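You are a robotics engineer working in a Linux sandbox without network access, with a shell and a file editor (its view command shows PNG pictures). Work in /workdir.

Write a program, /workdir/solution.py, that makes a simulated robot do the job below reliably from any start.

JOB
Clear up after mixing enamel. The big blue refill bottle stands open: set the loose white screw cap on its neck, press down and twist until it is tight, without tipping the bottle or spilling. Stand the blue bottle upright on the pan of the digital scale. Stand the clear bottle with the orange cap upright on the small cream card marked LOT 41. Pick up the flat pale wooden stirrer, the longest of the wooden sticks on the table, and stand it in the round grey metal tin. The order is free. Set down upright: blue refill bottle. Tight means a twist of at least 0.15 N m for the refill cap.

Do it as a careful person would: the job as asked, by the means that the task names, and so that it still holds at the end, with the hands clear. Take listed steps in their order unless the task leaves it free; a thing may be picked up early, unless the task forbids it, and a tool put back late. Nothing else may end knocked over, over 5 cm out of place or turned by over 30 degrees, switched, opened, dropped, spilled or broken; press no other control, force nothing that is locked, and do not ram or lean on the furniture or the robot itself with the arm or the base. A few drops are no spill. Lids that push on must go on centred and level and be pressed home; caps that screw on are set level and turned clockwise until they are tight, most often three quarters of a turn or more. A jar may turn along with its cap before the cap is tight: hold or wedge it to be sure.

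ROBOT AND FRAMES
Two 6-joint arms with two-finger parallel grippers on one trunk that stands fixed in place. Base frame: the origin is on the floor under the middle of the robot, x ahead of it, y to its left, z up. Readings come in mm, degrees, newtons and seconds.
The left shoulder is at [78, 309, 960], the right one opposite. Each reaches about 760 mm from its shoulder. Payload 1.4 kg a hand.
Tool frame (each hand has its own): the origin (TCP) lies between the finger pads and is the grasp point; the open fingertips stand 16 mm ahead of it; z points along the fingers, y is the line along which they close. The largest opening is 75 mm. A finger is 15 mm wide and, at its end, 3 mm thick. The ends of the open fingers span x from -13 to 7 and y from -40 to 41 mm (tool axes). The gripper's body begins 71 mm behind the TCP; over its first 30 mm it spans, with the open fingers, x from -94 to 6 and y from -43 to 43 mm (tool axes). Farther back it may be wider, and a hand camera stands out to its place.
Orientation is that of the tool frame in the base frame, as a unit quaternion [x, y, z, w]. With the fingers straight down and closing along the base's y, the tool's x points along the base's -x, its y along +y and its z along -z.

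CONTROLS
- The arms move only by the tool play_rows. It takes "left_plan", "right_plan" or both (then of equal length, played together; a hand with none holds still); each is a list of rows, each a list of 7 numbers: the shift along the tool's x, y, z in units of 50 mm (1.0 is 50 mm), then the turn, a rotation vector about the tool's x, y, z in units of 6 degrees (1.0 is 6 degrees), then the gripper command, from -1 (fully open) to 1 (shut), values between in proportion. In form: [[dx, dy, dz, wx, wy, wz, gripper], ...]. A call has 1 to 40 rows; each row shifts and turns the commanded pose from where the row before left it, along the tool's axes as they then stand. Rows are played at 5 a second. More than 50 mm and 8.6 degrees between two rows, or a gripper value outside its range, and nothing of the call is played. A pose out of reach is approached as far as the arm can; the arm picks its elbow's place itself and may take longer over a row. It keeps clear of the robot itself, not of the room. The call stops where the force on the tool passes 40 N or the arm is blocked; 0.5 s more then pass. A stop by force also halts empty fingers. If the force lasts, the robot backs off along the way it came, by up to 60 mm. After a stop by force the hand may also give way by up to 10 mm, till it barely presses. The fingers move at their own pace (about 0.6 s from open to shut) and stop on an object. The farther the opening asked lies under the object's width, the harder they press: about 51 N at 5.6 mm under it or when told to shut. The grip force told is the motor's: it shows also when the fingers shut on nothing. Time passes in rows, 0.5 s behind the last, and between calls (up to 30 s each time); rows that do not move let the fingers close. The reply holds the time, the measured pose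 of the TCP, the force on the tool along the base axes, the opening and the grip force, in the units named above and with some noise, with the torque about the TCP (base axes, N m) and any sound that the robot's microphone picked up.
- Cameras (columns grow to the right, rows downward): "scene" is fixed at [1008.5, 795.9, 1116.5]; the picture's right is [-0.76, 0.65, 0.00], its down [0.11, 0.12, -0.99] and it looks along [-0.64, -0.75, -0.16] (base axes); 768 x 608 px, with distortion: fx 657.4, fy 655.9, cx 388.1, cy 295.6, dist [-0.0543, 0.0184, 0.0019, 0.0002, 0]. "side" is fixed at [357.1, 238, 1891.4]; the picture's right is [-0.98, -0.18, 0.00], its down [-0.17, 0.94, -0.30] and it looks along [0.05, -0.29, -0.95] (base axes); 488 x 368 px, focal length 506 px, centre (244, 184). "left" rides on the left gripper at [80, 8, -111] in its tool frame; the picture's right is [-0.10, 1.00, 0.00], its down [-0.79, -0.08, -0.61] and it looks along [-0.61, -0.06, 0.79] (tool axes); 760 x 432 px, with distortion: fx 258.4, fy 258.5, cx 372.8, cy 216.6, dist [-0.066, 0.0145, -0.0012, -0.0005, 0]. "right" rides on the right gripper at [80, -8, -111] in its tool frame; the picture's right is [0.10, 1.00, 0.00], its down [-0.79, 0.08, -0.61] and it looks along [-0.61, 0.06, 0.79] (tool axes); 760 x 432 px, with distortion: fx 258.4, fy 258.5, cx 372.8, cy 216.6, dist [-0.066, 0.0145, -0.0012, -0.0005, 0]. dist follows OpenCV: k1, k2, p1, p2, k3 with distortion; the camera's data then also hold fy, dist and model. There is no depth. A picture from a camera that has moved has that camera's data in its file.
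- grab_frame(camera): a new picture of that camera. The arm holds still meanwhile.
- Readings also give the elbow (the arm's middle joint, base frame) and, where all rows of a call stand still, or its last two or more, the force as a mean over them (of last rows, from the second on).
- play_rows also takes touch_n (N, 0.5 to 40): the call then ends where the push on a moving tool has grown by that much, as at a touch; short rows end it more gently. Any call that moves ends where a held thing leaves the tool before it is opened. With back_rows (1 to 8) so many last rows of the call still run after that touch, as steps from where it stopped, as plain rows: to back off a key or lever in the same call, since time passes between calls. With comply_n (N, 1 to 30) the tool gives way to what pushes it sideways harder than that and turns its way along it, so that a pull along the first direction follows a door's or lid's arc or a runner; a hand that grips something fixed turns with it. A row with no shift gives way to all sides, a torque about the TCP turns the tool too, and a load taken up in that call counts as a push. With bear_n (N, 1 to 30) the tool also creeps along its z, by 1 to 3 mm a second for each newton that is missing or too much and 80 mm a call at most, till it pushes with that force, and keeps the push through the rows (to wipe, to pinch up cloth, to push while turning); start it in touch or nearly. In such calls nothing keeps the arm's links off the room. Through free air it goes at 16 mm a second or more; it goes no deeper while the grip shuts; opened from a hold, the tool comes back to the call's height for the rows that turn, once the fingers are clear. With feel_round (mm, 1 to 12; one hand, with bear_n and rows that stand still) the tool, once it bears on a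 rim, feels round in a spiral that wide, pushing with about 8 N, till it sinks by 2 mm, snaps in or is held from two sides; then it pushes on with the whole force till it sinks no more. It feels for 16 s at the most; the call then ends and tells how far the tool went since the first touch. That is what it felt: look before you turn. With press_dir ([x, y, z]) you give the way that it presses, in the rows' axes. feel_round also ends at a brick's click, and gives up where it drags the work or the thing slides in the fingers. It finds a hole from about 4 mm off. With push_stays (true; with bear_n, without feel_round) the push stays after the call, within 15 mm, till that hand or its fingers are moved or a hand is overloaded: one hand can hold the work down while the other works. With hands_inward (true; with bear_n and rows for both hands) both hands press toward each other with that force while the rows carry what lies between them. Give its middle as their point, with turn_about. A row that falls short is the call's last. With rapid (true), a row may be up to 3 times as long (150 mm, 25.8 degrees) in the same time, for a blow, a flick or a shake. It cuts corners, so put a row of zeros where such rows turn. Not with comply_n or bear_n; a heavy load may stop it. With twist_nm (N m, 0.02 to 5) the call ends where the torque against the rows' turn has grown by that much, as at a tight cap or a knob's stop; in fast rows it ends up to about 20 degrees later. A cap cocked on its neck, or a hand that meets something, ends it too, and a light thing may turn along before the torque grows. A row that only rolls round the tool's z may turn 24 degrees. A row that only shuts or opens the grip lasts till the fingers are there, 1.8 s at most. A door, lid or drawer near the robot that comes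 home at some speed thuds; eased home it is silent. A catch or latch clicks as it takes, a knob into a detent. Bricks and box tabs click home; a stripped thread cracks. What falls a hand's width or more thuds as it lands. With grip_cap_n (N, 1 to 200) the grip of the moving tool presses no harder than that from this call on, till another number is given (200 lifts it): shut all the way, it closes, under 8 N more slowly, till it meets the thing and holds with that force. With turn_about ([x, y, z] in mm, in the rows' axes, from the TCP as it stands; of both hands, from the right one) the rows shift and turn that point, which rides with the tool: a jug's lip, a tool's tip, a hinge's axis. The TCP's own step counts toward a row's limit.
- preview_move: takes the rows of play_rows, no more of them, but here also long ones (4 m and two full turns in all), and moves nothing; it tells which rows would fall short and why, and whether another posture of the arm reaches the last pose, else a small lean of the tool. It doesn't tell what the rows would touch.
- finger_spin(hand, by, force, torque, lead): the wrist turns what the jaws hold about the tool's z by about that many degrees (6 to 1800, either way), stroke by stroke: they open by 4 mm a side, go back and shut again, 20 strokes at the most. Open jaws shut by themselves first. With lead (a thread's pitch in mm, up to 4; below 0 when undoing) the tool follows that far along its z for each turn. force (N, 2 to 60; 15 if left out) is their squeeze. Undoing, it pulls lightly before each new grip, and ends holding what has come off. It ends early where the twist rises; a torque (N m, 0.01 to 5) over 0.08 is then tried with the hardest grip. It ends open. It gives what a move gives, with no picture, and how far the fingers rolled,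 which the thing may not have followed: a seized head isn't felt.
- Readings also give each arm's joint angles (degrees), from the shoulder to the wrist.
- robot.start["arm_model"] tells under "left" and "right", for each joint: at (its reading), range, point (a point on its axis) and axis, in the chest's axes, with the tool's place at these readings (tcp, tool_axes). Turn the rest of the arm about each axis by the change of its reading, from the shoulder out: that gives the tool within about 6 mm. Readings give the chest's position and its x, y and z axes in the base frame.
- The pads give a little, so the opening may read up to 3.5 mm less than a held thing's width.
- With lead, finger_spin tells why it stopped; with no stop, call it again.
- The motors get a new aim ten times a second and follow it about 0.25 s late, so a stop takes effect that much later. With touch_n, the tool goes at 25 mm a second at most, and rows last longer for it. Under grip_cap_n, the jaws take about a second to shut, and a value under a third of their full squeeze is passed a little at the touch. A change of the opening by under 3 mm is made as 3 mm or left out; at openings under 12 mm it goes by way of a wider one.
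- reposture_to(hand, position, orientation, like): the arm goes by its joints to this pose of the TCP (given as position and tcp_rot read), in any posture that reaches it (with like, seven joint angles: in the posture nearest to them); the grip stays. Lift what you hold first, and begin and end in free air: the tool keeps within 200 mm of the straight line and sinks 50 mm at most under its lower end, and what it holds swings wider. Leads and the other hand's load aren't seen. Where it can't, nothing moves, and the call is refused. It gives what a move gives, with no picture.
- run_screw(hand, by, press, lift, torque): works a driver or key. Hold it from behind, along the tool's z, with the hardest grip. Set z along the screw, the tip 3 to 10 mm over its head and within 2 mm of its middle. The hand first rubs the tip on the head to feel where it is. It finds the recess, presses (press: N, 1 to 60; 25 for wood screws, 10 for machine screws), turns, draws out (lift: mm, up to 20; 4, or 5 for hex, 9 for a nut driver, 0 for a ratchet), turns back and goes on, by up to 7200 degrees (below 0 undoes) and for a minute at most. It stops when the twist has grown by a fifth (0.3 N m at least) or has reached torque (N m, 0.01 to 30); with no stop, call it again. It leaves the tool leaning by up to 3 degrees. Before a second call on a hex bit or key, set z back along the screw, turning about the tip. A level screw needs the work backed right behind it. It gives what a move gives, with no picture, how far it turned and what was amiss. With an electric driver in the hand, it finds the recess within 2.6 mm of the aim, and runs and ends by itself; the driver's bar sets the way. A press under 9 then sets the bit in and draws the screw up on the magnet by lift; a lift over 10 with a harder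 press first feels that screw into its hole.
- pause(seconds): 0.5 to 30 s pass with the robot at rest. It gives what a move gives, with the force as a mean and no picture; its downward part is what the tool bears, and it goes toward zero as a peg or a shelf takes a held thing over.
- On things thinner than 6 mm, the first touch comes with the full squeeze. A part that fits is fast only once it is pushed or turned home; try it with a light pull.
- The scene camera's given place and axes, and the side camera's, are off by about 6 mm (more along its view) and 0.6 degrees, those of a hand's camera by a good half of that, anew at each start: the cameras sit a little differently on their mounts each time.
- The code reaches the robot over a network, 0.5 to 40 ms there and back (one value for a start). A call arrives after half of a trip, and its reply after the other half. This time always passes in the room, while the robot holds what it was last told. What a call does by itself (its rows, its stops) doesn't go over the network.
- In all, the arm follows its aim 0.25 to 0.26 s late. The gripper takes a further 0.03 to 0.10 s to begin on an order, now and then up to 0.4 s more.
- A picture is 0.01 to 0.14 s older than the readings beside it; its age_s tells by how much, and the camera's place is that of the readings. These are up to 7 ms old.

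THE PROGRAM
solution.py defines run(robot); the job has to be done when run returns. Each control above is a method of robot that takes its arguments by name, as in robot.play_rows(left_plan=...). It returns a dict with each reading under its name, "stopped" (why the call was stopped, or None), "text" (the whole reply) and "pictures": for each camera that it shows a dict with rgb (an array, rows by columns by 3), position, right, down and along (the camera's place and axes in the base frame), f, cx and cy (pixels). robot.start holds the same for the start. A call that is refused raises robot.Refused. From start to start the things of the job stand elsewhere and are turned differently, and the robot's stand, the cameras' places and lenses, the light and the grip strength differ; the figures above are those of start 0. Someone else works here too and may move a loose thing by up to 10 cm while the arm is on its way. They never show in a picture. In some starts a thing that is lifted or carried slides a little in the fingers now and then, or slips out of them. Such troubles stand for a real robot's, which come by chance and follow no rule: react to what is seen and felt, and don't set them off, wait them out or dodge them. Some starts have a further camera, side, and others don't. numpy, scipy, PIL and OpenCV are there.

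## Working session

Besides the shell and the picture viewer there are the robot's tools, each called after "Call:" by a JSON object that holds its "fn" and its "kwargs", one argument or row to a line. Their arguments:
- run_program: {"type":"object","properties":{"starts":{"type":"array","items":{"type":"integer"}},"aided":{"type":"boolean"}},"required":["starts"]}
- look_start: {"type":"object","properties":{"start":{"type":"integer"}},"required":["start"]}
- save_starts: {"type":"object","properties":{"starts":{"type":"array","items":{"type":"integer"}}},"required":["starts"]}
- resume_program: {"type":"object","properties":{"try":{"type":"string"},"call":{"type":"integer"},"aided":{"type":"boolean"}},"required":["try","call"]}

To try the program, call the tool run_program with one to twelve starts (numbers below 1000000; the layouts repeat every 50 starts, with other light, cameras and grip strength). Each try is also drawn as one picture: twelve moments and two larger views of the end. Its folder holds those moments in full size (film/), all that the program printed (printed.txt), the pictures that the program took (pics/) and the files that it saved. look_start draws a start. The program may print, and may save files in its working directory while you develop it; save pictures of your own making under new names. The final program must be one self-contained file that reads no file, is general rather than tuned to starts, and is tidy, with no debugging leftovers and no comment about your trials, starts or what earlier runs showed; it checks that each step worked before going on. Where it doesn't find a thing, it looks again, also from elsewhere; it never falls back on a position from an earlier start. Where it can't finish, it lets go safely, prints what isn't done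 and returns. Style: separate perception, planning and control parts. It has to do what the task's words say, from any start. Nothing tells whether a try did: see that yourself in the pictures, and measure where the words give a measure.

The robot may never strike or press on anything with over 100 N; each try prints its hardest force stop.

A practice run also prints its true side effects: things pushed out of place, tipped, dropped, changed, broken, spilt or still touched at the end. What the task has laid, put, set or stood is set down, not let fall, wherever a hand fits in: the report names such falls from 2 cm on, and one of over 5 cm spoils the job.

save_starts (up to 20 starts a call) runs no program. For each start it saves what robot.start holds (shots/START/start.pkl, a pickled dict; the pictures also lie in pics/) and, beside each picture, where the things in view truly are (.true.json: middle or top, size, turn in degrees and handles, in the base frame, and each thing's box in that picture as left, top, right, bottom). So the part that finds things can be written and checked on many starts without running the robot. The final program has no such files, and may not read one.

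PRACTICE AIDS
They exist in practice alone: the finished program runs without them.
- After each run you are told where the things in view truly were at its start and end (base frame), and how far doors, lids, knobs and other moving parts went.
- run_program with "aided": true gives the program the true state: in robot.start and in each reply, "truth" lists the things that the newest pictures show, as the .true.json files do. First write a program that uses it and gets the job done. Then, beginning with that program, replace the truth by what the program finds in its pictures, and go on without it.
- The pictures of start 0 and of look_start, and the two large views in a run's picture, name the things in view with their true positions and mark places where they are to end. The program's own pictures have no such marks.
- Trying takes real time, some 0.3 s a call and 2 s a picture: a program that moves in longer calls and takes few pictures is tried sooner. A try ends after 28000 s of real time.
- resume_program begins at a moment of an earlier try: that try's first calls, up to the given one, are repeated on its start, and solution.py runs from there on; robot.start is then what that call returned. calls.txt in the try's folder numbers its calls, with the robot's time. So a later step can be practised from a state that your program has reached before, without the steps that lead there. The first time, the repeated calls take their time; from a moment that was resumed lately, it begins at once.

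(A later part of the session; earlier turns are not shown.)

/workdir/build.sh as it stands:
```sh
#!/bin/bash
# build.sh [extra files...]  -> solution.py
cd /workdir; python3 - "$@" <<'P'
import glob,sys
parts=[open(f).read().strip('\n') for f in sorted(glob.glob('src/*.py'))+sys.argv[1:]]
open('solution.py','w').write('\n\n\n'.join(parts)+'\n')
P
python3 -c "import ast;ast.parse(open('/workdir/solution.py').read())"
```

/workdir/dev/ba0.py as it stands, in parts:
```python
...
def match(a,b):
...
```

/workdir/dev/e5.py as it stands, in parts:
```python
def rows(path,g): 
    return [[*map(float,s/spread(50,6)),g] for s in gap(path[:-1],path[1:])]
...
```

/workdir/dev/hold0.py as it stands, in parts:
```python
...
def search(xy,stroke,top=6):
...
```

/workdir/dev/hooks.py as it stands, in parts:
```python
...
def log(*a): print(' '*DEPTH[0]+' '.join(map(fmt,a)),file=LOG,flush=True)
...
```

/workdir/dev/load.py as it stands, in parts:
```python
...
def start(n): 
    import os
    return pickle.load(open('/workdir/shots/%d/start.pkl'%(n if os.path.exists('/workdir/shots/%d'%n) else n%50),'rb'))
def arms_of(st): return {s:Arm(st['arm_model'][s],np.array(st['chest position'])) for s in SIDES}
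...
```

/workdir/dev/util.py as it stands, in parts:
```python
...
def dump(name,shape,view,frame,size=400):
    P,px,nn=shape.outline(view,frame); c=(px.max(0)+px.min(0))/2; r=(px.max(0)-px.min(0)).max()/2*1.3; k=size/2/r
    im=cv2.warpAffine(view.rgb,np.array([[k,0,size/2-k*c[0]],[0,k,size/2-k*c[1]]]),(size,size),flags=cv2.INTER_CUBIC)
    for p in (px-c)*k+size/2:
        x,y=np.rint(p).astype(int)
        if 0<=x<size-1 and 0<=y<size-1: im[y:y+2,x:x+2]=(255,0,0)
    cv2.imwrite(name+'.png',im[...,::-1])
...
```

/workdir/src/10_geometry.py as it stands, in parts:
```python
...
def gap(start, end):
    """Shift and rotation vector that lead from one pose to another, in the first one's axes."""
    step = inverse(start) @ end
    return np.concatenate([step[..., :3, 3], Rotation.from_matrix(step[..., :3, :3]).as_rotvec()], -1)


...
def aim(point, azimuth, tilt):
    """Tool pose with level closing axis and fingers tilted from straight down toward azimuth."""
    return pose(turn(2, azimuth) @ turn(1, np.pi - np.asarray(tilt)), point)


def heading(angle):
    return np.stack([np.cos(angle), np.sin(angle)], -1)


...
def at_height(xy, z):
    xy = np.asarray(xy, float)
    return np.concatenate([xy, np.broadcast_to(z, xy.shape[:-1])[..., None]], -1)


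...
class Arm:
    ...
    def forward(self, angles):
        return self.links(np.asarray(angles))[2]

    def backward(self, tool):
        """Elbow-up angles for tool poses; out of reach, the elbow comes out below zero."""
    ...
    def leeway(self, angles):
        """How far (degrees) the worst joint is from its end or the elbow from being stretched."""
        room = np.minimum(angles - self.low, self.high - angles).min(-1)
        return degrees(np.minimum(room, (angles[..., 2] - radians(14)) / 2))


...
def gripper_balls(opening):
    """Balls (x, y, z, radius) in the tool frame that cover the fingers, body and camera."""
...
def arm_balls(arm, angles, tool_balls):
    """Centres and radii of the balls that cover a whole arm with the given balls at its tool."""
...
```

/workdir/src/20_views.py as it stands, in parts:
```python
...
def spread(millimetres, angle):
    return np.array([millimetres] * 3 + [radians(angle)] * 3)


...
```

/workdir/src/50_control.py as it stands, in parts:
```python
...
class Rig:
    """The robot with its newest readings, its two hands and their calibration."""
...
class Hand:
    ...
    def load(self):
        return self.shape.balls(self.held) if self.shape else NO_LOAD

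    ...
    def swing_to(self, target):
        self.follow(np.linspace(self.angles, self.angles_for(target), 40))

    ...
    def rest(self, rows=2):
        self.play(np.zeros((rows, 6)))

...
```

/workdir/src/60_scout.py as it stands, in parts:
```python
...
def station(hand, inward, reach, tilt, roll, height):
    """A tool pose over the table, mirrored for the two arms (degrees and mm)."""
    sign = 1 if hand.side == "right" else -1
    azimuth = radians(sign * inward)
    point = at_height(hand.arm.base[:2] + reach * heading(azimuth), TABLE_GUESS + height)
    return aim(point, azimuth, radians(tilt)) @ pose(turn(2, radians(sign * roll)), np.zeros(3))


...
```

```bash
cd /workdir && grep -n -B22 "< lower.*= 18" runs/024_start47/log.txt | cut -c1-170; grep -n -B18 "< lower.*= 7\." runs/024_start6/log.txt | cut -c1-170
```

```text
776-  > carry left [661.7  31.8 778.9] #631 t893 c62
777-   slide <433.7 116.7 870.0|42.8 -19.3 y154> F[2, -1, -4] M[-0.03, 0.0, 0.06] w54.9/25 
778-   < move_to <661.0 32.1 877.3|43.9 -17.9 y156> = None <660.4 32.1 877.6|43.4 -17.6 y156> F[-10, 2, -3] M[0.02, 0.02, 0.02] w54.9/26
779-  > watch right [661.7  31.8 808.9] 30.00 1.15 #634 t900 c62
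780-   look right v124  TRUE [660.0, 30.0, 863.0] tilt 1 yaw 117.0
781-  < watch = (v124) 
782-  look left v125  TRUE [660.0, 30.0, 863.0] tilt 1 yaw 117.0
783-  held blue bottle (v124 v125) <659.8 32.0 797.6|0.7 -0.2 y-24> -> <659.1 31.9 797.5|0.7 -0.2 y-24> 0.31 (0.31 0.32) TRUE [660.0, 30.0, 863.0] tilt 1 yaw 117.0
784-  > inspect scale (v124 v125) #638 t906 c63
785-   find scale (v124 v125) <680.6 29.5 760.9|0.0 0.0 y-0> clar (0.27 0.09) contr (0.63 0.33) TRUE [662.0, 30.0, 778.0] tilt None yaw 90.0
786-  < inspect = (v124 v125) 
787-  > withdraw right #638 t906 c63
788-  > set_down left <661.7 31.8 778.9|0.0 0.0 y-24> #639 t912 c63
789-   < move_to <661.0 32.1 873.3|43.9 -17.8 y156> = None <661.7 31.9 874.7|44.1 -18.0 y156> F[10, -6, -4] M[0.03, 0.03, 0.0] w54.9/26
790-    slide <660.2 32.4 872.5|44.1 -18.0 y156> F[11, -4, -4] M[0.03, 0.09, -0.04] w54.9/26 
791-    slide <660.0 32.5 872.0|44.1 -17.9 y156> F[-9, 4, -5] M[-0.05, -0.04, -0.01] w54.9/26 
792-    slide <662.8 30.8 878.2|44.7 -18.1 y156> F[-5, 3, -3] M[-0.04, -0.06, -0.03] w54.9/26 
793-    slide <662.1 31.6 878.4|44.4 -18.0 y156> F[-7, 3, -3] M[0.0, -0.02, -0.03] w54.9/26 
794-    slide <662.6 31.5 878.6|44.5 -18.0 y156> F[2, -1, -1] M[0.04, 0.04, -0.04] w54.9/26 
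795-    slide <661.3 31.8 875.8|44.0 -18.0 y156> F[-10, 4, -3] M[-0.04, -0.04, -0.02] w54.9/25 
796-    slide <661.5 31.8 875.7|44.0 -18.1 y156> F[-3, 1, -1] M[-0.02, 0.03, 0.01] w54.9/25 
797-    slide <658.9 31.8 875.5|43.6 -17.7 y156> F[1, 0, -4] M[-0.04, -0.03, -0.09] w54.9/26 
798:   < lower <661.0 32.1 857.3|43.9 -17.8 y156> = 18.36 <658.9 31.8 875.5|43.6 -17.7 y156> F[1, 0, -4] M[-0.04, -0.03, -0.09] w54.9/26
```

```bash
cd /workdir && grep -n -B9 -A6 "SHORT" runs/024_start20/log.txt | cut -c1-330 | head -70
```

```text
392-   look right v65 
393-  < watch = (v65) 
394-  find card (v65) <224.6 -250.9 760.3|0.0 0.0 y90> clar (0.19 0.16 0.13) contr (0.40 0.34 0.33) TRUE [231.0, -243.0, 760.0] tilt 0 yaw -54.0
395- < inspect = (v65) 
396- > stand clear bottle f card #333 t458 c45
397-  > pick clear bottle f #333 t458 c45
398-   > withdraw left #333 t458 c45
399-   < open_to 68 = None <221.7 -313.1 978.8|12.3 -1.1 y176> F[2, -1, 1] M[0.01, -0.02, 0.04] w69.6/0
400-   > close_in right clear bottle <229.2 -243.2 820.3|10.0 0.6 y-176> <212.8 -244.2 913.9|10.0 0.6 y-176> #334 t460 c45
401:    SHORT (right hand out of reach, approached as far as the arm can: row 6 (row 6: the arm would meet the robot's body; short by 4.0 mm and 0.0 degrees))
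402-   ! close_in the right arm fell short by 4.0 mm and 0.0 degrees
403-  ! pick the right arm fell short by 4.0 mm and 0.0 degrees
404- ! stand the right arm fell short by 4.0 mm and 0.0 degrees
405-! put_away the right arm fell short by 4.0 mm and 0.0 degrees
406-> recover #335 t462 c45
407- slide <213.7 452.9 1022.0|1.6 2.3 y-135> F[1, 1, 0] M[-0.04, 0.02, -0.05] w74.7/0 
--
461-   look left v72  TRUE [235.0, -241.0, 815.0] tilt 1 yaw 23.0
462-  < watch = (v72) 
463-  look right v73  TRUE [235.0, -241.0, 815.0] tilt 1 yaw 23.0
464-  held clear bottle (v72 v73) <231.0 -242.0 782.4|-0.5 -0.3 y3> -> <232.4 -241.1 778.5|-0.5 -0.3 y3> 0.23 (0.23 0.23) TRUE [235.0, -241.0, 815.0] tilt 1 yaw 23.0
465-  > inspect card (v72 v73) #374 t508 c48
466-   find card (v72 v73) <228.4 -242.9 760.3|0.0 0.0 y36> clar (0.48 0.21 0.24) contr (0.66 0.45 0.40) TRUE [231.0, -243.0, 760.0] tilt 0 yaw -54.0
467-  < inspect = (v72 v73) 
468-  > withdraw left #374 t508 c48
469-  > set_down right <228.0 -243.4 760.8|0.0 0.0 y3> #375 t515 c48
470:    SHORT (right hand out of reach, approached as far as the arm can: row 1 (row 1: the arm would meet the robot's body; short by 6.0 mm and 1.0 degrees))
471-   ! move_to the right arm fell short by 6.0 mm and 1.0 degrees
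472-  ! set_down the right arm fell short by 6.0 mm and 1.0 degrees
473- ! stand the right arm fell short by 6.0 mm and 1.0 degrees
474-! put_away the right arm fell short by 6.0 mm and 1.0 degrees
475-> recover #376 t516 c48
476- slide <217.0 449.7 1015.2|2.4 1.5 y-136> F[-2, -2, -2] M[-0.05, -0.01, -0.03] w74.7/0 | <229.5 -242.3 841.8|0.5 0.4 y-177> F[3, 0, 9] M[-0.06, 0.02, -0.01] w36.0/22
--
539- < inspect = (v76) 
540- > stand clear bottle f card #418 t558 c50
541-  > pick clear bottle f #418 t558 c50
542-   > withdraw left #418 t558 c50
543-   < open_to 68 = None <212.1 -331.3 964.5|4.5 23.3 y-101> F[0, 0, 0] M[-0.02, -0.01, 0.03] w68.4/0
544-   > close_in right clear bottle <215.6 -246.7 820.3|0.0 0.0 y-161> <215.6 -246.7 915.3|0.0 0.0 y-161> #419 t559 c50
545-    < move_to <215.6 -246.7 915.3|0.0 0.0 y-161> 4.00 = None <215.4 -247.0 914.7|-0.1 0.0 y-161> F[0, -1, 1] M[0.02, 0.07, 0.0] w68.4/0
546-    look right v77 
547-    find clear bottle (v77) <211.0 -247.0 760.3|0.0 0.0 y0> clar (0.29) contr (0.77) TRUE [213.0, -247.0, 815.0] tilt 0 yaw 19.0
548:     SHORT (right hand out of reach, approached as far as the arm can: row 4 (row 4: the arm would meet the robot's body; short by 11.0 mm and 1.0 degrees))
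549-    ! move_to the right arm fell short by 11.0 mm and 1.0 degrees
550-   ! close_in the right arm fell short by 11.0 mm and 1.0 degrees
551-  ! pick the right arm fell short by 11.0 mm and 1.0 degrees
552- ! stand the right arm fell short by 11.0 mm and 1.0 degrees
553-! put_away the right arm fell short by 11.0 mm and 1.0 degrees
554-> recover #423 t565 c50
```

```bash
cd /workdir && cat > tools/lows.py <<'E'
import sys,re,glob
for d in sorted(glob.glob('/workdir/runs/%s*'%sys.argv[1])):
    L=open(d+'/log.txt').read().splitlines(); step=''
    for i,l in enumerate(L):
        m=re.match(r'\s*> (set_down|seat_cap|pick \w+|stand \w+)',l)
        if m and m.group(1)!='set_down': step=m.group(1)
        if l.strip().startswith('< lower'):
            t=[float(x) for x in re.search(r'<([-\d. ]+)\|',l).group(1).split()]; k=i-1; rows=[]
            while L[k].strip().startswith('slide'):
                z=float(re.search(r'<([-\d. ]+)\|',L[k]).group(1).split()[2]); f=int(re.search(r'F\[(.*?)\]',L[k]).group(1).split(',')[2]); rows.insert(0,'%.0f/%d'%(z-t[2],f)); k-=1
            print(d.split('_')[-1][5:],step[:11],'x%.0f y%.0f'%(t[0],t[1]),' '.join(rows[:-1]))
E
python3 tools/lows.py 024 | awk '!s[$1$2$3$4$5]++' | cut -c1-170
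```

```text
20 pick white x384 y-84 29/0 27/1 24/3 23/2 19/3 18/1 16/0 10/2 9/4 9/7 9/7 9/8
20 pick clear x227 y-243 15/2 12/2 8/1 6/1 3/2 0/3 -0/6 -0/9 -1/13 -1/17
20 pick stirre x205 y-536 6/2 3/2 1/4 1/5 1/7 0/11 0/13
20 pick blue x451 y-343 16/-2 12/0 10/-1 6/-1 4/-1 4/2 4/4 3/4 3/6
26 pick blue x380 y134 14/-1 12/-2 10/0 6/-1 5/0 0/-1 -0/0 -0/1 -1/4 -1/6
26 pick white x380 y135 27/-1 25/0 22/0 21/2 17/2 14/3 12/2 9/3 5/2 2/2 0/2 -2/7 -1/6 -2/7 -2/9
26 pick clear x326 y-102 12/-1 10/1 8/0 4/2 2/1 -0/2 -0/4 -0/6 -0/8 -0/10
26 pick stirre x463 y-327 8/2 5/2 3/3 1/4 1/5 1/5 1/8
26 pick blue x508 y-19 12/-1 9/-2 7/-1 3/-1 0/-1 -0/2 -0/3 -0/2 -1/2
35 pick clear x420 y-102 14/1 11/1 7/2 5/1 2/1 -1/2 -1/2 -1/4 -1/6 -1/6
35 pick stirre x571 y-330 7/2 1/1 -0/3 -0/3 -0/5 -1/8 -1/7
35 pick stirre x516 y-279 11/0 10/1 7/2 3/-1 1/2 -0/4 -0/4 -0/4 -0/6
35 pick stirre x515 y-271 5/1 2/2 -0/2 -0/3 -1/5 -1/6 -1/6
35 pick clear x417 y-103 16/0 16/1 12/-1 10/0 6/0 4/1 2/0 -2/0 -3/2 -3/5 -3/5 -3/7
35 pick clear x419 y-102 13/1 10/1 8/1 4/1 2/1 -0/3 -1/4 -1/5 -1/7 -1/7
47 pick blue x450 y111 16/-2 13/-1 10/-2 10/0 6/-1 4/-2 -0/-1 -1/0 -1/2 -2/3 -2/6
47 pick white x447 y112 29/1 28/0 27/1 25/1 21/2 20/1 20/2 15/2 10/0 10/1 3/2 2/1 0/4 0/4 -0/7 -1/7 -1/8
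47 pick stirre x615 y-280 7/2 6/2 2/1 1/1 -1/5 -1/2 -1/6 -1/5
47 pick stirre x569 y-275 10/1 9/2 8/2 4/1 1/2 1/2 1/3 0/4 -0/6
47 pick stirre x570 y-277 8/0 5/2 4/2 2/3 -0/2 -2/3 -2/3 -2/5 -2/6
47 pick clear x512 y-58 14/1 13/1 9/1 6/0 1/0 -0/2 -0/2 -0/5 -1/6
47 pick blue x661 y32 15/-4 15/-5 21/-3 21/-3 21/-1 18/-3 18/-1
6 pick blue x403 y158 14/-1 12/-1 10/0 7/-1 3/0 0/-1 -0/0 -0/2 -0/3 -0/5
6 pick white x405 y159 26/0 25/1 23/1 19/1 19/1 18/1 14/2 12/2 8/2 5/1 2/3 -0/3 -0/4 -0/7 -1/10 -1/10
6 pick blue x622 y78 14/-2 12/-2 11/0 6/-1 4/-1 -0/0 0/-2 0/0 -0/1 -0/1
6 pick stirre x572 y-232 8/0 8/1 5/2 4/2 2/2 0/2 -0/3 -0/5 -0/6 -0/8
6 pick stirre x466 y-267 15/1 12/1 11/1 6/2 4/2 2/2 -0/4 -0/5 -0/5 -1/8 -1/9
6 pick stirre x466 y-272 6/2 3/2 1/2 1/4 1/6 1/8 1/9
6 pick blue x618 y79 16/-2 15/-1 10/-1 8/-1 6/0 1/-2 0/-1 0/1 -0/-1 -0/0
6 pick blue x617 y80 16/0 11/-1 10/0 7/-1 3/0 -1/-1 -1/0 -1/0 -1/2 -2/0
6 pick blue x621 y78 14/-4 12/-3 11/-2 9/-2 6/-4 7/-3 7/0 7/-1 6/-1
8 pick stirre x497 y-281 6/2 2/2 0/2 -0/5 -1/8 -1/9 -1/13
8 pick stirre x487 y-280 15/2 12/3 9/1 9/5 9/7 9/6 8/6
8 pick clear x388 y-20 15/1 13/0 10/2 7/1 1/0 -0/1 -1/4 -1/5 -1/6
8 pick stirre x492 y-279 5/4 3/3 1/5 -0/2 -0/5 -1/9 -1/10 -2/11
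8 pick stirre x480 y-279 15/3 13/1 10/2 8/3 8/4 8/4 8/4
8 pick stirre x511 y-280 6/2 5/0 5/1 5/1 2/2 0/2 0/4 0/4 0/5
8 pick stirre x556 y-321 13/2 8/1 6/0 5/2 0/2 -0/2 -0/4 -1/5 -1/5
8 pick stirre x540 y-225 6/1 4/2 2/1 1/3 1/5 1/5 1/6
```

```bash
cd /workdir && cat > dev/pv.py <<'E'
import pickle
def run(robot):
    rig=Rig(robot); out=[]
    for side,hand in rig.hands.items():
        if side=='left': continue
        hand.swing_to(station(hand,0,300,3,0,230)); hand.rest()
        here=hand.arm.forward(hand.angles)
        for inward,z,tilt,swing in product((-50,-20,10,40,65),(770,820,900,990),(0,25),(-80,-40,0,40,80)):
            az=radians(inward); reach=np.arange(330,100,-7.0)
            poses=aim(at_height(hand.arm.base[:2]+reach[:,None]*heading(az),z),az+radians(swing),radians(tilt))
            ang=hand.arm.backward(poses); ok=hand.arm.leeway(ang)>1
            if not ok[0]: continue
            n=len(ok) if ok.all() else int(np.argmin(ok))
            lead=hand.arm.forward(np.linspace(hand.angles,ang[0],6))
            P=np.concatenate([lead[:-1],poses[:n]])
            rows=[[*map(float,s/spread(50,6)),-1.0] for s in gap(P[:-1],P[1:])]
            try: r=robot.preview_move(right_plan=rows)
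            except robot.Refused as e: print('ref',e); continue
            out.append(((inward,z,tilt,swing),ang[:n],r['text']))
    pickle.dump(out,open('pv.pkl','wb'))
    print(len(out)); print(out[0][2][:900]); print(out[77][2][:900])
E
./build.sh dev/pv.py
```

```text
(no output)
```

Call:
{"fn": "run_program", "kwargs": {
  "starts": [20]
}}

```text
start 20: the program ran to its end; ended at 7 s after 202 calls; force stops 0; side effects: none; picture: runs/026_start20/film.png
truly, at the start (base frame, mm): blue refill bottle middle [388.0, -81.0, 826.0], turned -45.0 degrees; digital scale pan top [454.0, -341.0, 778.0], turned 45.0 degrees; hardener bottle middle [228.0, -468.0, 814.0], turned -52.0 degrees; lot card middle [231.0, -243.0, 760.0], turned -54.0 degrees; wooden stirrer middle [240.0, -566.0, 762.0], turned 45.0 degrees; stick tin middle [394.0, -574.0, 795.0], turned -111.0 degrees; bottle cap middle [228.0, -468.0, 864.0], turned -52.0 degrees; digital scale middle [467.0, -354.0, 769.0], turned 45.0 degrees; digital scale tare button middle [566.0, -376.0, 779.0], slid to -0.0 (shut 0.0, open 2.0); cigarette butt middle [271.0, -683.0, 767.0], turned -65.0 degrees; refill cap middle [587.0, -177.0, 768.0], turned 45.0 degrees; lump of char middle [287.0, -705.0, 767.0], turned 45.0 degrees; black ashtray middle [295.0, -724.0, 774.0], turned 44.0 degrees; lump of char middle [301.0, -724.0, 766.0], turned 85.0 degrees
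truly, at the end (base frame, mm): blue refill bottle middle [388.0, -81.0, 826.0], turned -45.0 degrees; digital scale pan top [454.0, -341.0, 778.0], turned 45.0 degrees; hardener bottle middle [228.0, -468.0, 814.0], turned -52.0 degrees; lot card middle [231.0, -243.0, 760.0], turned -54.0 degrees; wooden stirrer middle [240.0, -566.0, 762.0], turned 45.0 degrees; stick tin middle [394.0, -574.0, 795.0], turned -111.0 degrees; bottle cap middle [228.0, -468.0, 864.0], turned -52.0 degrees; digital scale middle [467.0, -354.0, 769.0], turned 45.0 degrees; digital scale tare button middle [566.0, -376.0, 779.0], slid to -0.0 (shut 0.0, open 2.0); refill cap middle [587.0, -177.0, 768.0], turned 45.0 degrees; spray button middle [722.0, -388.0, 861.0], slid to -0.0 (shut 0.0, open 5.0); thinner spray bottle middle [722.0, -388.0, 805.0], turned -15.0 degrees; red earring middle [663.0, -486.0, 772.0], turned -100.0 degrees; red earring middle [657.0, -494.0, 762.0], turned -146.0 degrees; bottle cap middle [776.0, -349.0, 848.0], turned 45.0 degrees; cigarette butt middle [271.0, -683.0, 767.0], turned -65.0 degrees
truly, parts that move: digital scale tare button slides from 0 (shut) to 2 (open) mm: -0 at the start, -0 to -0 on the way, -0 at the end; spray button slides from 0 (shut) to 5 (open) mm: -0 at the start, -0 to -0 on the way, -0 at the end
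200
right hand would fall short: row 20, 21, 22, 23, 24, 25, 26, 27, 28, 29, 30, 31, 32, 33, 34, 35, 36, 37 (row 20: the arm would meet the robot's body; short by 5.0 mm and 0.0 degrees; no clear posture reaches the last pose from here)
every row is in reach
```

```bash
cd /workdir && cat > /tmp/a.py <<'E'
import sys,re; sys.path.insert(0,'/workdir/dev')
from rv import *
out=pickle.load(open('runs/026_start20/pv.pkl','rb')); arm=arms_of(start(20))['right']
print(arm.base)
B=gripper_balls(75)
for key,ang,text in out:
    m=re.search(r'fall short: row (\d+).*?\(row \d+: (.*?);',text)
    k=int(m.group(1))-5 if m else len(ang)-1
    k=min(max(k,0),len(ang)-1)
    c,r=arm_balls(arm,ang[k],B); n=len(B)+1
    d=norm(c[:n,:2]-arm.base[:2],axis=1)-r[:n]; j=d.argmin()
    if m or d[j]<50: print(key,'k',k,m.group(2)[15:] if m else 'free','axis %.0f ball%d/%d'%(d[j],j,n),c[j].round().astype(int),'xmin %.0f'%(c[:n,0]-r[:n]).min())
E
python3 /tmp/a.py | cut -c1-130 | awk 'NR%1==0' | head -120
```

```text
[  60.1 -300.   959.9]
(-50, 770, 0, -80) k 15 eet the robot's body axis 162 ball34/59 [ 163 -443  832] xmin 98
(-50, 770, 0, -40) k 21 eet the robot's body axis 105 ball56/59 [ 169 -355  891] xmin 113
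(-50, 770, 0, 0) k 23 eet the robot's body axis 67 ball56/59 [ 107 -370  891] xmin 90
(-50, 770, 0, 40) k 24 eet the robot's body axis 86 ball57/59 [  82 -400  891] xmin 62
(-50, 770, 0, 80) k 17 eet the robot's body axis 148 ball35/59 [ 174 -416  832] xmin 101
(-50, 770, 25, -80) k 15 eet the robot's body axis 158 ball34/59 [ 181 -423  828] xmin 120
(-50, 770, 25, -40) k 16 eet the robot's body axis 120 ball56/59 [ 191 -339  844] xmin 136
(-50, 770, 25, 0) k 4 eet the robot's body axis 157 ball56/59 [ 165 -439  844] xmin 148
(-50, 770, 25, 40) k 18 eet the robot's body axis 108 ball57/59 [  67 -425  844] xmin 46
(-50, 770, 25, 80) k 15 eet the robot's body axis 158 ball35/59 [ 160 -440  828] xmin 72
(-50, 820, 0, -80) k 16 eet the robot's body axis 155 ball34/59 [ 159 -438  882] xmin 94
(-50, 820, 0, -40) k 21 eet the robot's body axis 105 ball56/59 [ 169 -355  941] xmin 113
(-50, 820, 0, 0) k 24 eet the robot's body axis 61 ball56/59 [ 103 -365  941] xmin 86
(-50, 820, 0, 40) k 25 eet the robot's body axis 80 ball57/59 [  78 -395  941] xmin 57
(-50, 820, 0, 80) k 18 eet the robot's body axis 141 ball35/59 [ 169 -411  882] xmin 96
(-50, 820, 25, -80) k 17 eet the robot's body axis 144 ball34/59 [ 172 -412  878] xmin 111
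(-50, 820, 25, -40) k 18 eet the robot's body axis 108 ball56/59 [ 182 -328  894] xmin 127
(-50, 820, 25, 0) k 18 eet the robot's body axis 59 ball56/59 [ 102 -364  894] xmin 85
(-50, 820, 25, 40) k 21 eet the robot's body axis 92 ball57/59 [  53 -409  894] xmin 33
(-50, 820, 25, 80) k 15 eet the robot's body axis 158 ball35/59 [ 160 -440  878] xmin 72
(-50, 900, 0, -80) k 29 eet the robot's body axis 65 ball34/59 [ 100 -368  962] xmin 35
(-50, 900, 0, -40) k 32 free axis 42 ball56/59 [ 119 -296 1021] xmin 64
(-50, 900, 0, 0) k 26 eet the robot's body axis 47 ball56/59 [  94 -354 1021] xmin 77
(-50, 900, 0, 40) k 32 free axis 42 ball57/59 [  46 -358 1021] xmin 26
(-50, 900, 0, 80) k 29 eet the robot's body axis 65 ball35/59 [ 120 -352  962] xmin 47
(-50, 900, 25, -80) k 29 eet the robot's body axis 61 ball34/59 [ 118 -348  958] xmin 57
(-50, 900, 25, -40) k 30 eet the robot's body axis 60 ball56/59 [ 128 -264  974] xmin 73
(-50, 900, 25, 0) k 18 eet the robot's body axis 59 ball56/59 [ 102 -364  974] xmin 85
(-50, 900, 25, 40) k 30 eet the robot's body axis 60 ball57/59 [  13 -361  974] xmin -8
(-50, 900, 25, 80) k 29 eet the robot's body axis 61 ball35/59 [  97 -365  958] xmin 9
(-50, 990, 0, -40) k 32 free axis 42 ball56/59 [ 119 -296 1111] xmin 64
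(-50, 990, 0, 0) k 32 free axis 6 ball57/59 [  80 -310 1111] xmin 50
(-50, 990, 0, 40) k 32 free axis 42 ball57/59 [  46 -358 1111] xmin 26
(-50, 990, 25, -40) k 32 free axis 47 ball34/59 [  78 -359 1048] xmin 64
(-50, 990, 25, 0) k 32 free axis -9 ball55/59 [  60 -299 1077] xmin 22
(-50, 990, 25, 40) k 32 free axis 47 ball35/59 [ 115 -328 1048] xmin -17
(-20, 770, 0, -80) k 21 eet the robot's body axis 121 ball34/59 [ 182 -358  832] xmin 154
(-20, 770, 0, -40) k 24 eet the robot's body axis 86 ball56/59 [ 162 -286  891] xmin 145
(-20, 770, 0, 0) k 27 eet the robot's body axis 40 ball57/59 [ 116 -311  891] xmin 93
(-20, 770, 0, 40) k 28 eet the robot's body axis 62 ball57/59 [ 103 -366  891] xmin 86
(-20, 770, 0, 80) k 24 eet the robot's body axis 100 ball35/59 [ 171 -327  832] xmin 145
(-20, 770, 25, -80) k 22 eet the robot's body axis 109 ball34/59 [ 180 -329  828] xmin 153
(-20, 770, 25, -40) k 19 eet the robot's body axis 103 ball56/59 [ 173 -261  844] xmin 156
(-20, 770, 25, 0) k 11 eet the robot's body axis 108 ball56/59 [ 174 -351  844] xmin 157
(-20, 770, 25, 40) k 12 eet the robot's body axis 144 ball57/59 [ 168 -420  844] xmin 151
(-20, 770, 25, 80) k 22 eet the robot's body axis 109 ball35/59 [ 170 -354  828] xmin 137
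(-20, 820, 0, -80) k 23 eet the robot's body axis 107 ball34/59 [ 168 -353  882] xmin 141
(-20, 820, 0, -40) k 25 eet the robot's body axis 80 ball56/59 [ 155 -284  941] xmin 138
(-20, 820, 0, 0) k 24 eet the robot's body axis 61 ball56/59 [ 129 -335  941] xmin 112
(-20, 820, 0, 40) k 29 eet the robot's body axis 57 ball57/59 [  96 -364  941] xmin 79
(-20, 820, 0, 80) k 25 eet the robot's body axis 93 ball35/59 [ 164 -324  882] xmin 138
(-20, 820, 25, -80) k 24 eet the robot's body axis 95 ball34/59 [ 167 -324  878] xmin 140
(-20, 820, 25, -40) k 23 eet the robot's body axis 83 ball56/59 [ 147 -251  894] xmin 130
(-20, 820, 25, 0) k 21 eet the robot's body axis 39 ball57/59 [ 115 -310  894] xmin 92
(-20, 820, 25, 40) k 26 eet the robot's body axis 70 ball57/59 [  76 -386  894] xmin 59
(-20, 820, 25, 80) k 23 eet the robot's body axis 102 ball35/59 [ 164 -352  878] xmin 130
(-20, 900, 0, -80) k 30 eet the robot's body axis 58 ball34/59 [ 122 -336  962] xmin 95
(-20, 900, 0, -40) k 32 free axis 42 ball56/59 [ 109 -267 1021] xmin 92
(-20, 900, 0, 0) k 26 eet the robot's body axis 47 ball56/59 [ 116 -330 1021] xmin 99
(-20, 900, 0, 40) k 32 free axis 42 ball57/59 [  77 -357 1021] xmin 60
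(-20, 900, 0, 80) k 30 eet the robot's body axis 58 ball35/59 [ 131 -312  962] xmin 106
(-20, 900, 25, -80) k 29 eet the robot's body axis 61 ball34/59 [ 134 -312  958] xmin 107
(-20, 900, 25, -40) k 30 eet the robot's body axis 60 ball56/59 [ 101 -235  974] xmin 84
(-20, 900, 25, 0) k 18 eet the robot's body axis 59 ball56/59 [ 128 -334  974] xmin 111
(-20, 900, 25, 40) k 31 eet the robot's body axis 54 ball35/59 [ 128 -299  958] xmin 26
(-20, 900, 25, 80) k 29 eet the robot's body axis 61 ball35/59 [ 124 -338  958] xmin 91
(-20, 990, 0, -40) k 32 free axis 42 ball56/59 [ 109 -267 1111] xmin 92
(-20, 990, 0, 0) k 32 free axis 6 ball57/59 [  83 -299 1111] xmin 60
(-20, 990, 0, 40) k 32 free axis 42 ball57/59 [  77 -357 1111] xmin 60
(-20, 990, 25, -40) k 32 free axis 47 ball34/59 [ 105 -342 1048] xmin 71
(-20, 990, 25, 0) k 32 free axis -9 ball55/59 [  59 -300 1077] xmin 19
(-20, 990, 25, 40) k 32 free axis 47 ball35/59 [ 121 -297 1048] xmin 19
(10, 770, 0, -80) k 25 eet the robot's body axis 93 ball34/59 [ 167 -294  832] xmin 153
(10, 770, 0, -40) k 28 eet the robot's body axis 62 ball56/59 [ 114 -242  891] xmin 97
(10, 770, 0, 0) k 28 eet the robot's body axis 33 ball57/59 [ 107 -283  891] xmin 90
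(10, 770, 0, 40) k 26 eet the robot's body axis 74 ball57/59 [ 144 -334  891] xmin 127
(10, 770, 0, 80) k 24 eet the robot's body axis 100 ball35/59 [ 169 -268  832] xmin 155
(10, 770, 25, -80) k 23 eet the robot's body axis 102 ball34/59 [ 171 -267  828] xmin 157
(10, 770, 25, -40) k 14 eet the robot's body axis 132 ball56/59 [ 173 -203  844] xmin 156
(10, 770, 25, 0) k 13 eet the robot's body axis 94 ball57/59 [ 168 -272  844] xmin 151
(10, 770, 25, 40) k 20 eet the robot's body axis 97 ball57/59 [ 158 -359  844] xmin 141
(10, 770, 25, 80) k 24 eet the robot's body axis 95 ball35/59 [ 169 -294  828] xmin 155
(10, 820, 0, -80) k 25 eet the robot's body axis 93 ball34/59 [ 167 -294  882] xmin 153
(10, 820, 0, -40) k 28 eet the robot's body axis 62 ball56/59 [ 114 -242  941] xmin 97
(10, 820, 0, 0) k 25 eet the robot's body axis 54 ball57/59 [ 127 -279  941] xmin 110
(10, 820, 0, 40) k 27 eet the robot's body axis 68 ball57/59 [ 137 -335  941] xmin 120
(10, 820, 0, 80) k 25 eet the robot's body axis 93 ball35/59 [ 162 -269  882] xmin 148
(10, 820, 25, -80) k 24 eet the robot's body axis 95 ball34/59 [ 164 -268  878] xmin 150
(10, 820, 25, -40) k 25 eet the robot's body axis 74 ball56/59 [  97 -217  894] xmin 80
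(10, 820, 25, 0) k 22 eet the robot's body axis 32 ball56/59 [ 109 -301  894] xmin 89
(10, 820, 25, 40) k 24 eet the robot's body axis 78 ball57/59 [ 130 -364  894] xmin 113
(10, 820, 25, 80) k 25 eet the robot's body axis 88 ball35/59 [ 162 -296  878] xmin 148
(10, 900, 0, -80) k 30 eet the robot's body axis 58 ball34/59 [ 132 -300  962] xmin 118
(10, 900, 0, -40) k 32 free axis 42 ball56/59 [  86 -247 1021] xmin 69
(10, 900, 0, 0) k 27 eet the robot's body axis 40 ball56/59 [ 117 -299 1021] xmin 97
(10, 900, 0, 40) k 32 free axis 42 ball57/59 [ 103 -341 1021] xmin 86
(10, 900, 0, 80) k 30 eet the robot's body axis 58 ball35/59 [ 128 -275  962] xmin 114
(10, 900, 25, -80) k 29 eet the robot's body axis 61 ball34/59 [ 130 -274  958] xmin 116
(10, 900, 25, -40) k 30 eet the robot's body axis 60 ball56/59 [  63 -223  974] xmin 46
(10, 900, 25, 0) k 18 eet the robot's body axis 59 ball56/59 [ 136 -296  974] xmin 116
(10, 900, 25, 40) k 31 eet the robot's body axis 54 ball35/59 [ 118 -265  958] xmin 65
(10, 900, 25, 80) k 29 eet the robot's body axis 61 ball35/59 [ 135 -301  958] xmin 121
(10, 990, 0, -40) k 32 free axis 42 ball56/59 [  86 -247 1111] xmin 69
(10, 990, 0, 0) k 32 free axis 6 ball56/59 [  82 -305 1111] xmin 62
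(10, 990, 0, 40) k 32 free axis 42 ball57/59 [ 103 -341 1111] xmin 86
(10, 990, 25, -40) k 32 free axis 47 ball34/59 [ 120 -314 1048] xmin 32
(10, 990, 25, 0) k 32 free axis -9 ball55/59 [  59 -300 1077] xmin 20
(10, 990, 25, 40) k 32 free axis 47 ball35/59 [ 111 -266 1048] xmin 58
(40, 770, 0, -80) k 21 eet the robot's body axis 121 ball34/59 [ 171 -224  832] xmin 112
(40, 770, 0, -40) k 25 eet the robot's body axis 80 ball56/59 [  94 -209  891] xmin 77
(40, 770, 0, 0) k 21 eet the robot's body axis 81 ball56/59 [ 141 -244  891] xmin 112
(40, 770, 0, 40) k 18 eet the robot's body axis 124 ball57/59 [ 193 -251  891] xmin 153
(40, 770, 0, 80) k 11 eet the robot's body axis 190 ball35/59 [ 208 -159  832] xmin 154
(40, 770, 25, -80) k 7 eet the robot's body axis 214 ball34/59 [ 226 -144  828] xmin 154
(40, 770, 25, -40) k 3 eet the robot's body axis 201 ball56/59 [ 169 -110  844] xmin 152
(40, 770, 25, 0) k 9 eet the robot's body axis 122 ball56/59 [ 172 -218  844] xmin 144
(40, 770, 25, 40) k 17 eet the robot's body axis 114 ball57/59 [ 191 -289  844] xmin 154
(40, 770, 25, 80) k 14 eet the robot's body axis 165 ball35/59 [ 205 -196  828] xmin 155
(40, 820, 0, -80) k 22 eet the robot's body axis 114 ball34/59 [ 166 -228  882] xmin 107
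```

```bash
cd /workdir && grep -n "find scale\|find blue\|in_place\|NOT LOC" runs/024_start6/log.txt | cut -c1-200 | awk 'NR<14 || NR>17' | head -40; grep -h "^ *fit [bwcs].*(v[0-9]*) " runs/024*/log.txt | sed 's/<[^>]*>//g' | awk '{print $2,$(NF-9),$(NF-8)}' | sort | uniq | tr '\n' ';'
```

```text
1:find scale (v0 v1 v2) <638.8 78.9 760.0|0.0 0.0 y-0> clar (0.40 0.11 0.03 0.00) contr (0.72 0.38 0.37 0.30) TRUE [612.0, 80.0, 778.0] tilt None yaw 90.0
2:find blue bottle (v0 v1 v2) <487.4 316.0 760.0|0.0 0.0 y0> clar (0.44 0.09) contr (0.54 0.21) TRUE [478.0, 317.0, 826.0] tilt 0 yaw 16.0
13:  find blue bottle (v18) <487.5 315.8 760.0|0.0 0.0 y0> clar (0.44 0.06 0.13) contr (0.55 0.40 0.28) TRUE [478.0, 317.0, 826.0] tilt 0 yaw 16.0
24:    find blue bottle (v19) <487.2 315.9 760.0|0.0 0.0 y0> clar (0.43 0.04 0.06) contr (0.43 0.37 0.35) TRUE [478.0, 317.0, 826.0] tilt 0 yaw 16.0
27:    find blue bottle (v20) <487.1 316.0 760.0|0.0 0.0 y0> clar (0.40 0.08 0.17) contr (0.45 0.39 0.32) TRUE [478.0, 317.0, 826.0] tilt 0 yaw 16.0
63:    find blue bottle (v24) <403.6 158.4 760.0|0.0 0.0 y0> clar (0.41 0.07 0.03) contr (0.44 0.36 0.35) TRUE [395.0, 159.0, 826.0] tilt 0 yaw -8.0
100:   find blue bottle (v30 v31) <404.2 158.5 760.0|0.0 0.0 y0> clar (0.42 0.03 0.05) contr (0.41 0.32 0.32) TRUE [395.0, 159.0, 826.0] tilt 0 yaw -8.0
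134:    find blue bottle (v34) <406.0 157.2 760.0|0.0 0.0 y0> clar (0.39 0.08) contr (0.32 0.20) TRUE [396.0, 159.0, 826.0] tilt 0 yaw -9.0
137:    find blue bottle (v35) <407.9 155.8 760.0|0.0 0.0 y0> clar (0.29 0.04 0.04) contr (0.33 0.20 0.20) TRUE [396.0, 159.0, 826.0] tilt 0 yaw -9.0
218:  find scale (v43) <638.4 78.8 760.0|0.0 0.0 y-0> clar (0.24 0.14) contr (0.72 0.41) TRUE [612.0, 80.0, 778.0] tilt None yaw 90.0
227:    find blue bottle (v44) <405.6 156.1 760.0|0.0 0.0 y0> clar (0.38 0.06 0.07) contr (0.48 0.38 0.19) TRUE [397.0, 157.0, 826.0] tilt 0 yaw -8.0
230:    find blue bottle (v45) <405.1 156.5 760.0|0.0 0.0 y0> clar (0.35 0.02 0.01) contr (0.57 0.23 0.23) TRUE [397.0, 157.0, 826.0] tilt 0 yaw -8.0
247:   find scale (v47 v48) <639.6 77.4 760.0|0.0 0.0 y-1> clar (0.31) contr (0.66) TRUE [612.0, 80.0, 778.0] tilt None yaw 90.0
474:  look left v80 NOT LOCATED
477: > in_place blue bottle #436 t560 c43
482:   find blue bottle (v81) <626.2 76.3 777.5|0.0 0.0 y0> clar (0.42 0.05 0.01) contr (0.54 0.27 0.21) TRUE [616.0, 79.0, 844.0] tilt 0 yaw -8.0
484:  find scale (v81) <609.0 77.9 760.0|0.0 0.0 y1> clar (0.19 0.13 0.19) contr (0.57 0.34 0.31) TRUE [612.0, 80.0, 778.0] tilt None yaw 90.0
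485: < in_place = False 
493: > in_place stirrer #443 t578 c44
501: < in_place = True 
508:  find scale (v83) <638.5 78.3 760.0|0.0 0.0 y0> clar (0.30 0.21) contr (0.52 0.37) TRUE [612.0, 80.0, 778.0] tilt None yaw 90.0
517:    find blue bottle (v84) <623.3 77.5 777.5|0.0 0.0 y0> clar (0.32 0.14 0.05) contr (0.50 0.37 0.20) TRUE [616.0, 79.0, 844.0] tilt 0 yaw -8.0
520:    find blue bottle (v85) <622.2 78.3 777.5|0.0 0.0 y0> clar (0.25 0.04 0.20) contr (0.55 0.23 0.23) TRUE [616.0, 79.0, 844.0] tilt 0 yaw -8.0
537:   find scale (v87 v88) <639.5 78.1 760.0|0.0 0.0 y-0> clar (0.26) contr (0.67) TRUE [612.0, 80.0, 778.0] tilt None yaw 90.0
559:    find blue bottle (v89) <621.8 77.2 777.5|0.0 0.0 y0> clar (0.38 0.01 0.04) contr (0.49 0.36 0.19) TRUE [613.0, 79.0, 844.0] tilt 0 yaw -7.0
651: > in_place stirrer #550 t705 c51
659: < in_place = True 
661: > in_place blue bottle #553 t710 c51
666:   find blue bottle (v104) <622.9 76.4 777.5|0.0 0.0 y0> clar (0.43 0.05 0.04) contr (0.55 0.26 0.21) TRUE [613.0, 79.0, 844.0] tilt 0 yaw -7.0
668:  find scale (v104) <613.1 78.2 760.0|0.0 0.0 y0> clar (0.22 0.15) contr (0.57 0.38) TRUE [612.0, 80.0, 778.0] tilt None yaw 90.0
669: < in_place = False 
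682:  find scale (v105) <637.9 78.5 760.0|0.0 0.0 y0> clar (0.23 0.13) contr (0.49 0.37) TRUE [612.0, 80.0, 778.0] tilt None yaw 90.0
691:    find blue bottle (v106) <620.0 77.8 777.5|0.0 0.0 y0> clar (0.31 0.17 0.04) contr (0.50 0.37 0.20) TRUE [613.0, 79.0, 844.0] tilt 0 yaw -7.0
694:    find blue bottle (v107) <618.9 78.5 777.5|0.0 0.0 y0> clar (0.25 0.08 0.04) contr (0.55 0.23 0.22) TRUE [613.0, 79.0, 844.0] tilt 0 yaw -7.0
711:   find scale (v109 v110) <639.6 77.5 760.0|0.0 0.0 y-0> clar (0.31) contr (0.67) TRUE [612.0, 80.0, 778.0] tilt None yaw 90.0
733:    find blue bottle (v111) <621.4 77.9 777.5|0.0 0.0 y0> clar (0.38 0.20 0.03) contr (0.49 0.37 0.20) TRUE [613.0, 80.0, 844.0] tilt 0 yaw -7.0
825: > in_place stirrer #661 t842 c58
833: < in_place = True 
835: > in_place blue bottle #664 t847 c59
840:   find blue bottle (v126) <622.4 77.2 777.5|0.0 0.0 y0> clar (0.42 0.03 0.04) contr (0.55 0.27 0.22) TRUE [613.0, 80.0, 844.0] tilt 0 yaw -7.0
blue 0.23 0.94;blue 0.24 0.92;blue 0.25 0.75;blue 0.25 0.99;blue 0.26 0.77;blue 0.26 0.98;blue 0.27 0.70;blue 0.28 0.78;blue 0.30 0.64;blue 0.31 0.64;blue 0.34 0.66;blue 0.37 0.66;blue 0.37 0.67;blue 0.40 0.67;blue 0.41 0.68;clear 0.23 0.82;clear 0.26 0.78;clear 0.26 0.79;clear 0.31 0.78;clear 0.32 0.78;clear 0.33 0.84;clear 0.34 0.75;clear 0.41 0.83;stirrer 0.34 1.00;stirrer 0.39 0.73;stirrer 0.44 1.00;stirrer 0.46 0.87;stirrer 0.46 1.00;stirrer 0.47 1.00;stirrer 0.48 1.00;stirrer 0.49 0.76;stirrer 0.50 0.78;stirrer 0.54 0.72;stirrer 0.55 0.78;white 0.47 1.00;white 0.49 1.00;white 0.50 1.00;white 0.51 1.00;
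```

```bash
cd /workdir && grep -n "held stirrer\|find tin\|NOT LOC\|< move_to.*2.50\|stick_move" runs/024_start8/log.txt | cut -c1-230 | head -40
```

```text
5:find tin (v0 v1 v2) <703.7 -135.7 759.6|0.0 0.0 y0> clar (0.52 0.05) contr (0.96 0.32) TRUE [705.0, -135.0, 795.0] tilt 0 yaw -72.0
55: < stick_move = (right <506.8 -280.3 776.4|40.0 -0.1 y180> None 5.12) 
56: < stick_move = (right <506.8 -280.3 776.4|40.0 -0.1 y180> None 5.12) 
63:  find tin (v22) <703.3 -135.7 759.6|0.0 0.0 y0> clar (0.52) contr (1.16) TRUE [705.0, -135.0, 795.0] tilt 0 yaw -72.0
67:   < stick_move = (right <506.8 -280.3 776.4|40.0 -0.1 y180> None 5.12) 
94:  < move_to <655.0 -145.2 982.4|41.5 -27.9 y-61> 2.50 = None <654.9 -144.9 983.8|41.7 -27.8 y-61> F[6, 2, 0] M[-0.01, 0.02, 0.02] w7.9/33
99:  held stirrer (v26 v27) <679.0 -150.0 919.8|-44.6 45.1 y29> -> <679.6 -148.0 911.6|-44.6 45.1 y29> 0.48 (0.48 0.44) TRUE [680.0, -147.0, 914.0] tilt 167 yaw -134.0
101:   find tin (v26 v27 v28) <703.6 -135.4 759.6|0.0 0.0 y0> clar (0.46) contr (0.86) TRUE [705.0, -135.0, 795.0] tilt 0 yaw -72.0
104:  < move_to <654.7 -146.9 990.6|41.5 -27.9 y-61> 2.50 = None <654.0 -146.7 992.3|41.7 -28.0 y-61> F[-2, -2, -2] M[0.02, 0.0, 0.01] w7.9/33
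109:  held stirrer (v30 v31) <678.8 -148.1 923.3|-44.6 45.1 y29> -> <675.7 -142.6 914.8|-44.6 45.1 y29> 0.35 (0.35 0.34) TRUE [679.0, -147.0, 926.0] tilt 167 yaw -134.0
111:   find tin (v30 v31 v32) <703.9 -136.0 759.6|0.0 0.0 y0> clar (0.46) contr (0.86) TRUE [705.0, -135.0, 795.0] tilt 0 yaw -72.0
114:  < move_to <658.2 -153.0 998.9|41.5 -27.9 y-61> 2.50 = None <658.7 -152.8 999.6|41.4 -28.1 y-60> F[1, 2, 1] M[-0.02, 0.0, -0.04] w7.9/33
119:  held stirrer (v34 v35) <679.2 -148.7 921.8|-44.8 45.0 y30> -> <681.9 -154.3 931.7|-44.8 45.0 y30> 0.33 (0.33 0.33) TRUE [683.0, -153.0, 932.0] tilt 167 yaw -134.0
121:   find tin (v34 v35 v36) <703.7 -135.8 759.6|0.0 0.0 y0> clar (0.45 0.05 0.06) contr (0.88 0.56 0.39) TRUE [705.0, -135.0, 795.0] tilt 0 yaw -72.0
124:  < move_to <655.4 -147.1 989.1|41.5 -27.9 y-61> 2.50 = None <655.3 -147.4 987.1|41.3 -27.8 y-61> F[5, 2, 1] M[-0.04, 0.07, 0.06] w7.9/32
129:  held stirrer (v38 v39) <680.7 -153.0 917.8|-44.2 45.6 y31> -> <675.6 -146.9 912.9|-44.2 45.6 y31> 0.41 (0.41 0.42) TRUE [682.0, -151.0, 918.0] tilt 167 yaw -135.0
131:   find tin (v38 v39 v40) <704.0 -135.5 759.6|0.0 0.0 y0> clar (0.46) contr (0.87) TRUE [705.0, -135.0, 795.0] tilt 0 yaw -72.0
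260: < stick_move = (right <503.5 -278.4 776.4|40.0 -0.2 y180> None 5.07) 
267:  find tin (v57) <703.4 -135.4 759.6|0.0 0.0 y0> clar (0.52) contr (1.16) TRUE [705.0, -135.0, 795.0] tilt 0 yaw -72.0
271:   < stick_move = (right <503.5 -278.4 776.4|40.0 -0.2 y180> None 5.09) 
299:  < move_to <655.8 -144.9 980.2|41.3 -27.9 y-61> 2.50 = None <655.3 -145.0 978.9|41.5 -27.9 y-60> F[5, 2, -1] M[0.06, -0.03, 0.02] w7.9/31
304:  held stirrer (v61 v62) <679.6 -149.4 917.6|-44.7 45.0 y29> -> <680.7 -146.9 908.5|-44.7 45.0 y29> 0.44 (0.44 0.43) TRUE [681.0, -146.0, 909.0] tilt 167 yaw -134.0
306:   find tin (v61 v62 v63) <703.7 -136.0 759.6|0.0 0.0 y0> clar (0.45 0.05 0.02) contr (0.88 0.54 0.43) TRUE [705.0, -135.0, 795.0] tilt 0 yaw -72.0
309:  < move_to <655.0 -147.9 989.3|41.3 -27.9 y-61> 2.50 = None <656.2 -147.4 989.3|41.8 -27.7 y-61> F[3, 3, 0] M[0.01, 0.05, -0.01] w7.9/31
314:  held stirrer (v65 v66) <680.1 -146.1 921.2|-44.7 45.1 y30> -> <676.8 -142.2 914.4|-44.7 45.1 y30> 0.37 (0.37 0.38) TRUE [681.0, -146.0, 921.0] tilt 167 yaw -134.0
316:   find tin (v65 v66 v67) <704.0 -135.7 759.6|0.0 0.0 y0> clar (0.46) contr (0.86) TRUE [705.0, -135.0, 795.0] tilt 0 yaw -72.0
319:  < move_to <658.7 -151.5 996.1|41.3 -27.9 y-61> 2.50 = None <658.3 -151.5 996.8|41.4 -27.8 y-61> F[-6, -5, -2] M[0.07, -0.05, -0.02] w7.9/31
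324:  held stirrer (v69 v70) <679.4 -149.9 921.8|-44.6 45.2 y30> -> <683.1 -155.1 928.1|-44.6 45.2 y30> 0.33 (0.33 0.33) TRUE [684.0, -153.0, 929.0] tilt 167 yaw -134.0
326:   find tin (v69 v70 v71) <703.4 -135.7 759.6|0.0 0.0 y0> clar (0.44 0.04 0.06) contr (0.89 0.57 0.40) TRUE [705.0, -135.0, 795.0] tilt 0 yaw -72.0
329:  < move_to <654.4 -146.3 989.7|41.3 -27.9 y-61> 2.50 = None <654.4 -146.2 988.0|41.2 -27.9 y-61> F[4, 3, -2] M[0.05, 0.01, 0.05] w7.9/31
334:  held stirrer (v73 v74) <680.1 -150.8 918.5|-44.3 45.5 y30> -> <674.3 -144.6 914.2|-44.3 45.5 y30> 0.40 (0.40 0.41) TRUE [681.0, -149.0, 918.0] tilt 167 yaw -135.0
336:   find tin (v73 v74 v75) <703.7 -135.4 759.6|0.0 0.0 y0> clar (0.46) contr (0.86) TRUE [705.0, -135.0, 795.0] tilt 0 yaw -72.0
425: < stick_move = (right <510.3 -278.9 775.6|0.0 -0.0 y179> <548.0 -274.0 759.6|0.0 0.0 y100> 5.08) 
432:  find tin (v101) <703.3 -136.0 759.6|0.0 0.0 y0> clar (0.54) contr (1.13) TRUE [705.0, -135.0, 795.0] tilt 0 yaw -72.0
436:   < stick_move = (right <510.3 -278.9 775.6|0.0 -0.0 y179> <548.0 -274.0 759.6|0.0 0.0 y100> 5.08) 
487:   < stick_move = (right <541.0 -227.6 775.6|0.0 -0.0 y-81> None 0.00) 
514:  < move_to <687.7 -136.0 974.6|89.9 0.0 y-180> 2.50 = None <688.1 -135.2 974.8|89.9 0.0 y-129> F[-6, -2, 3] M[-0.07, 0.11, 0.0] w7.9/26
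518:  look right v110 NOT LOCATED TRUE [706.0, -137.0, 925.0] tilt 0 yaw 90.0
519:  held stirrer (v109 v110) <706.2 -138.2 925.3|-89.7 0.3 y111> -> <705.7 -137.8 924.5|-89.7 0.3 y111> 0.38 (0.38 0.41) TRUE [706.0, -137.0, 925.0] tilt 0 yaw 90.0
521:   find tin (v109 v110 v111) <703.6 -135.7 759.6|0.0 0.0 y0> clar (0.47 0.07) contr (0.91 0.66) TRUE [705.0, -135.0, 795.0] tilt 0 yaw -72.0
```

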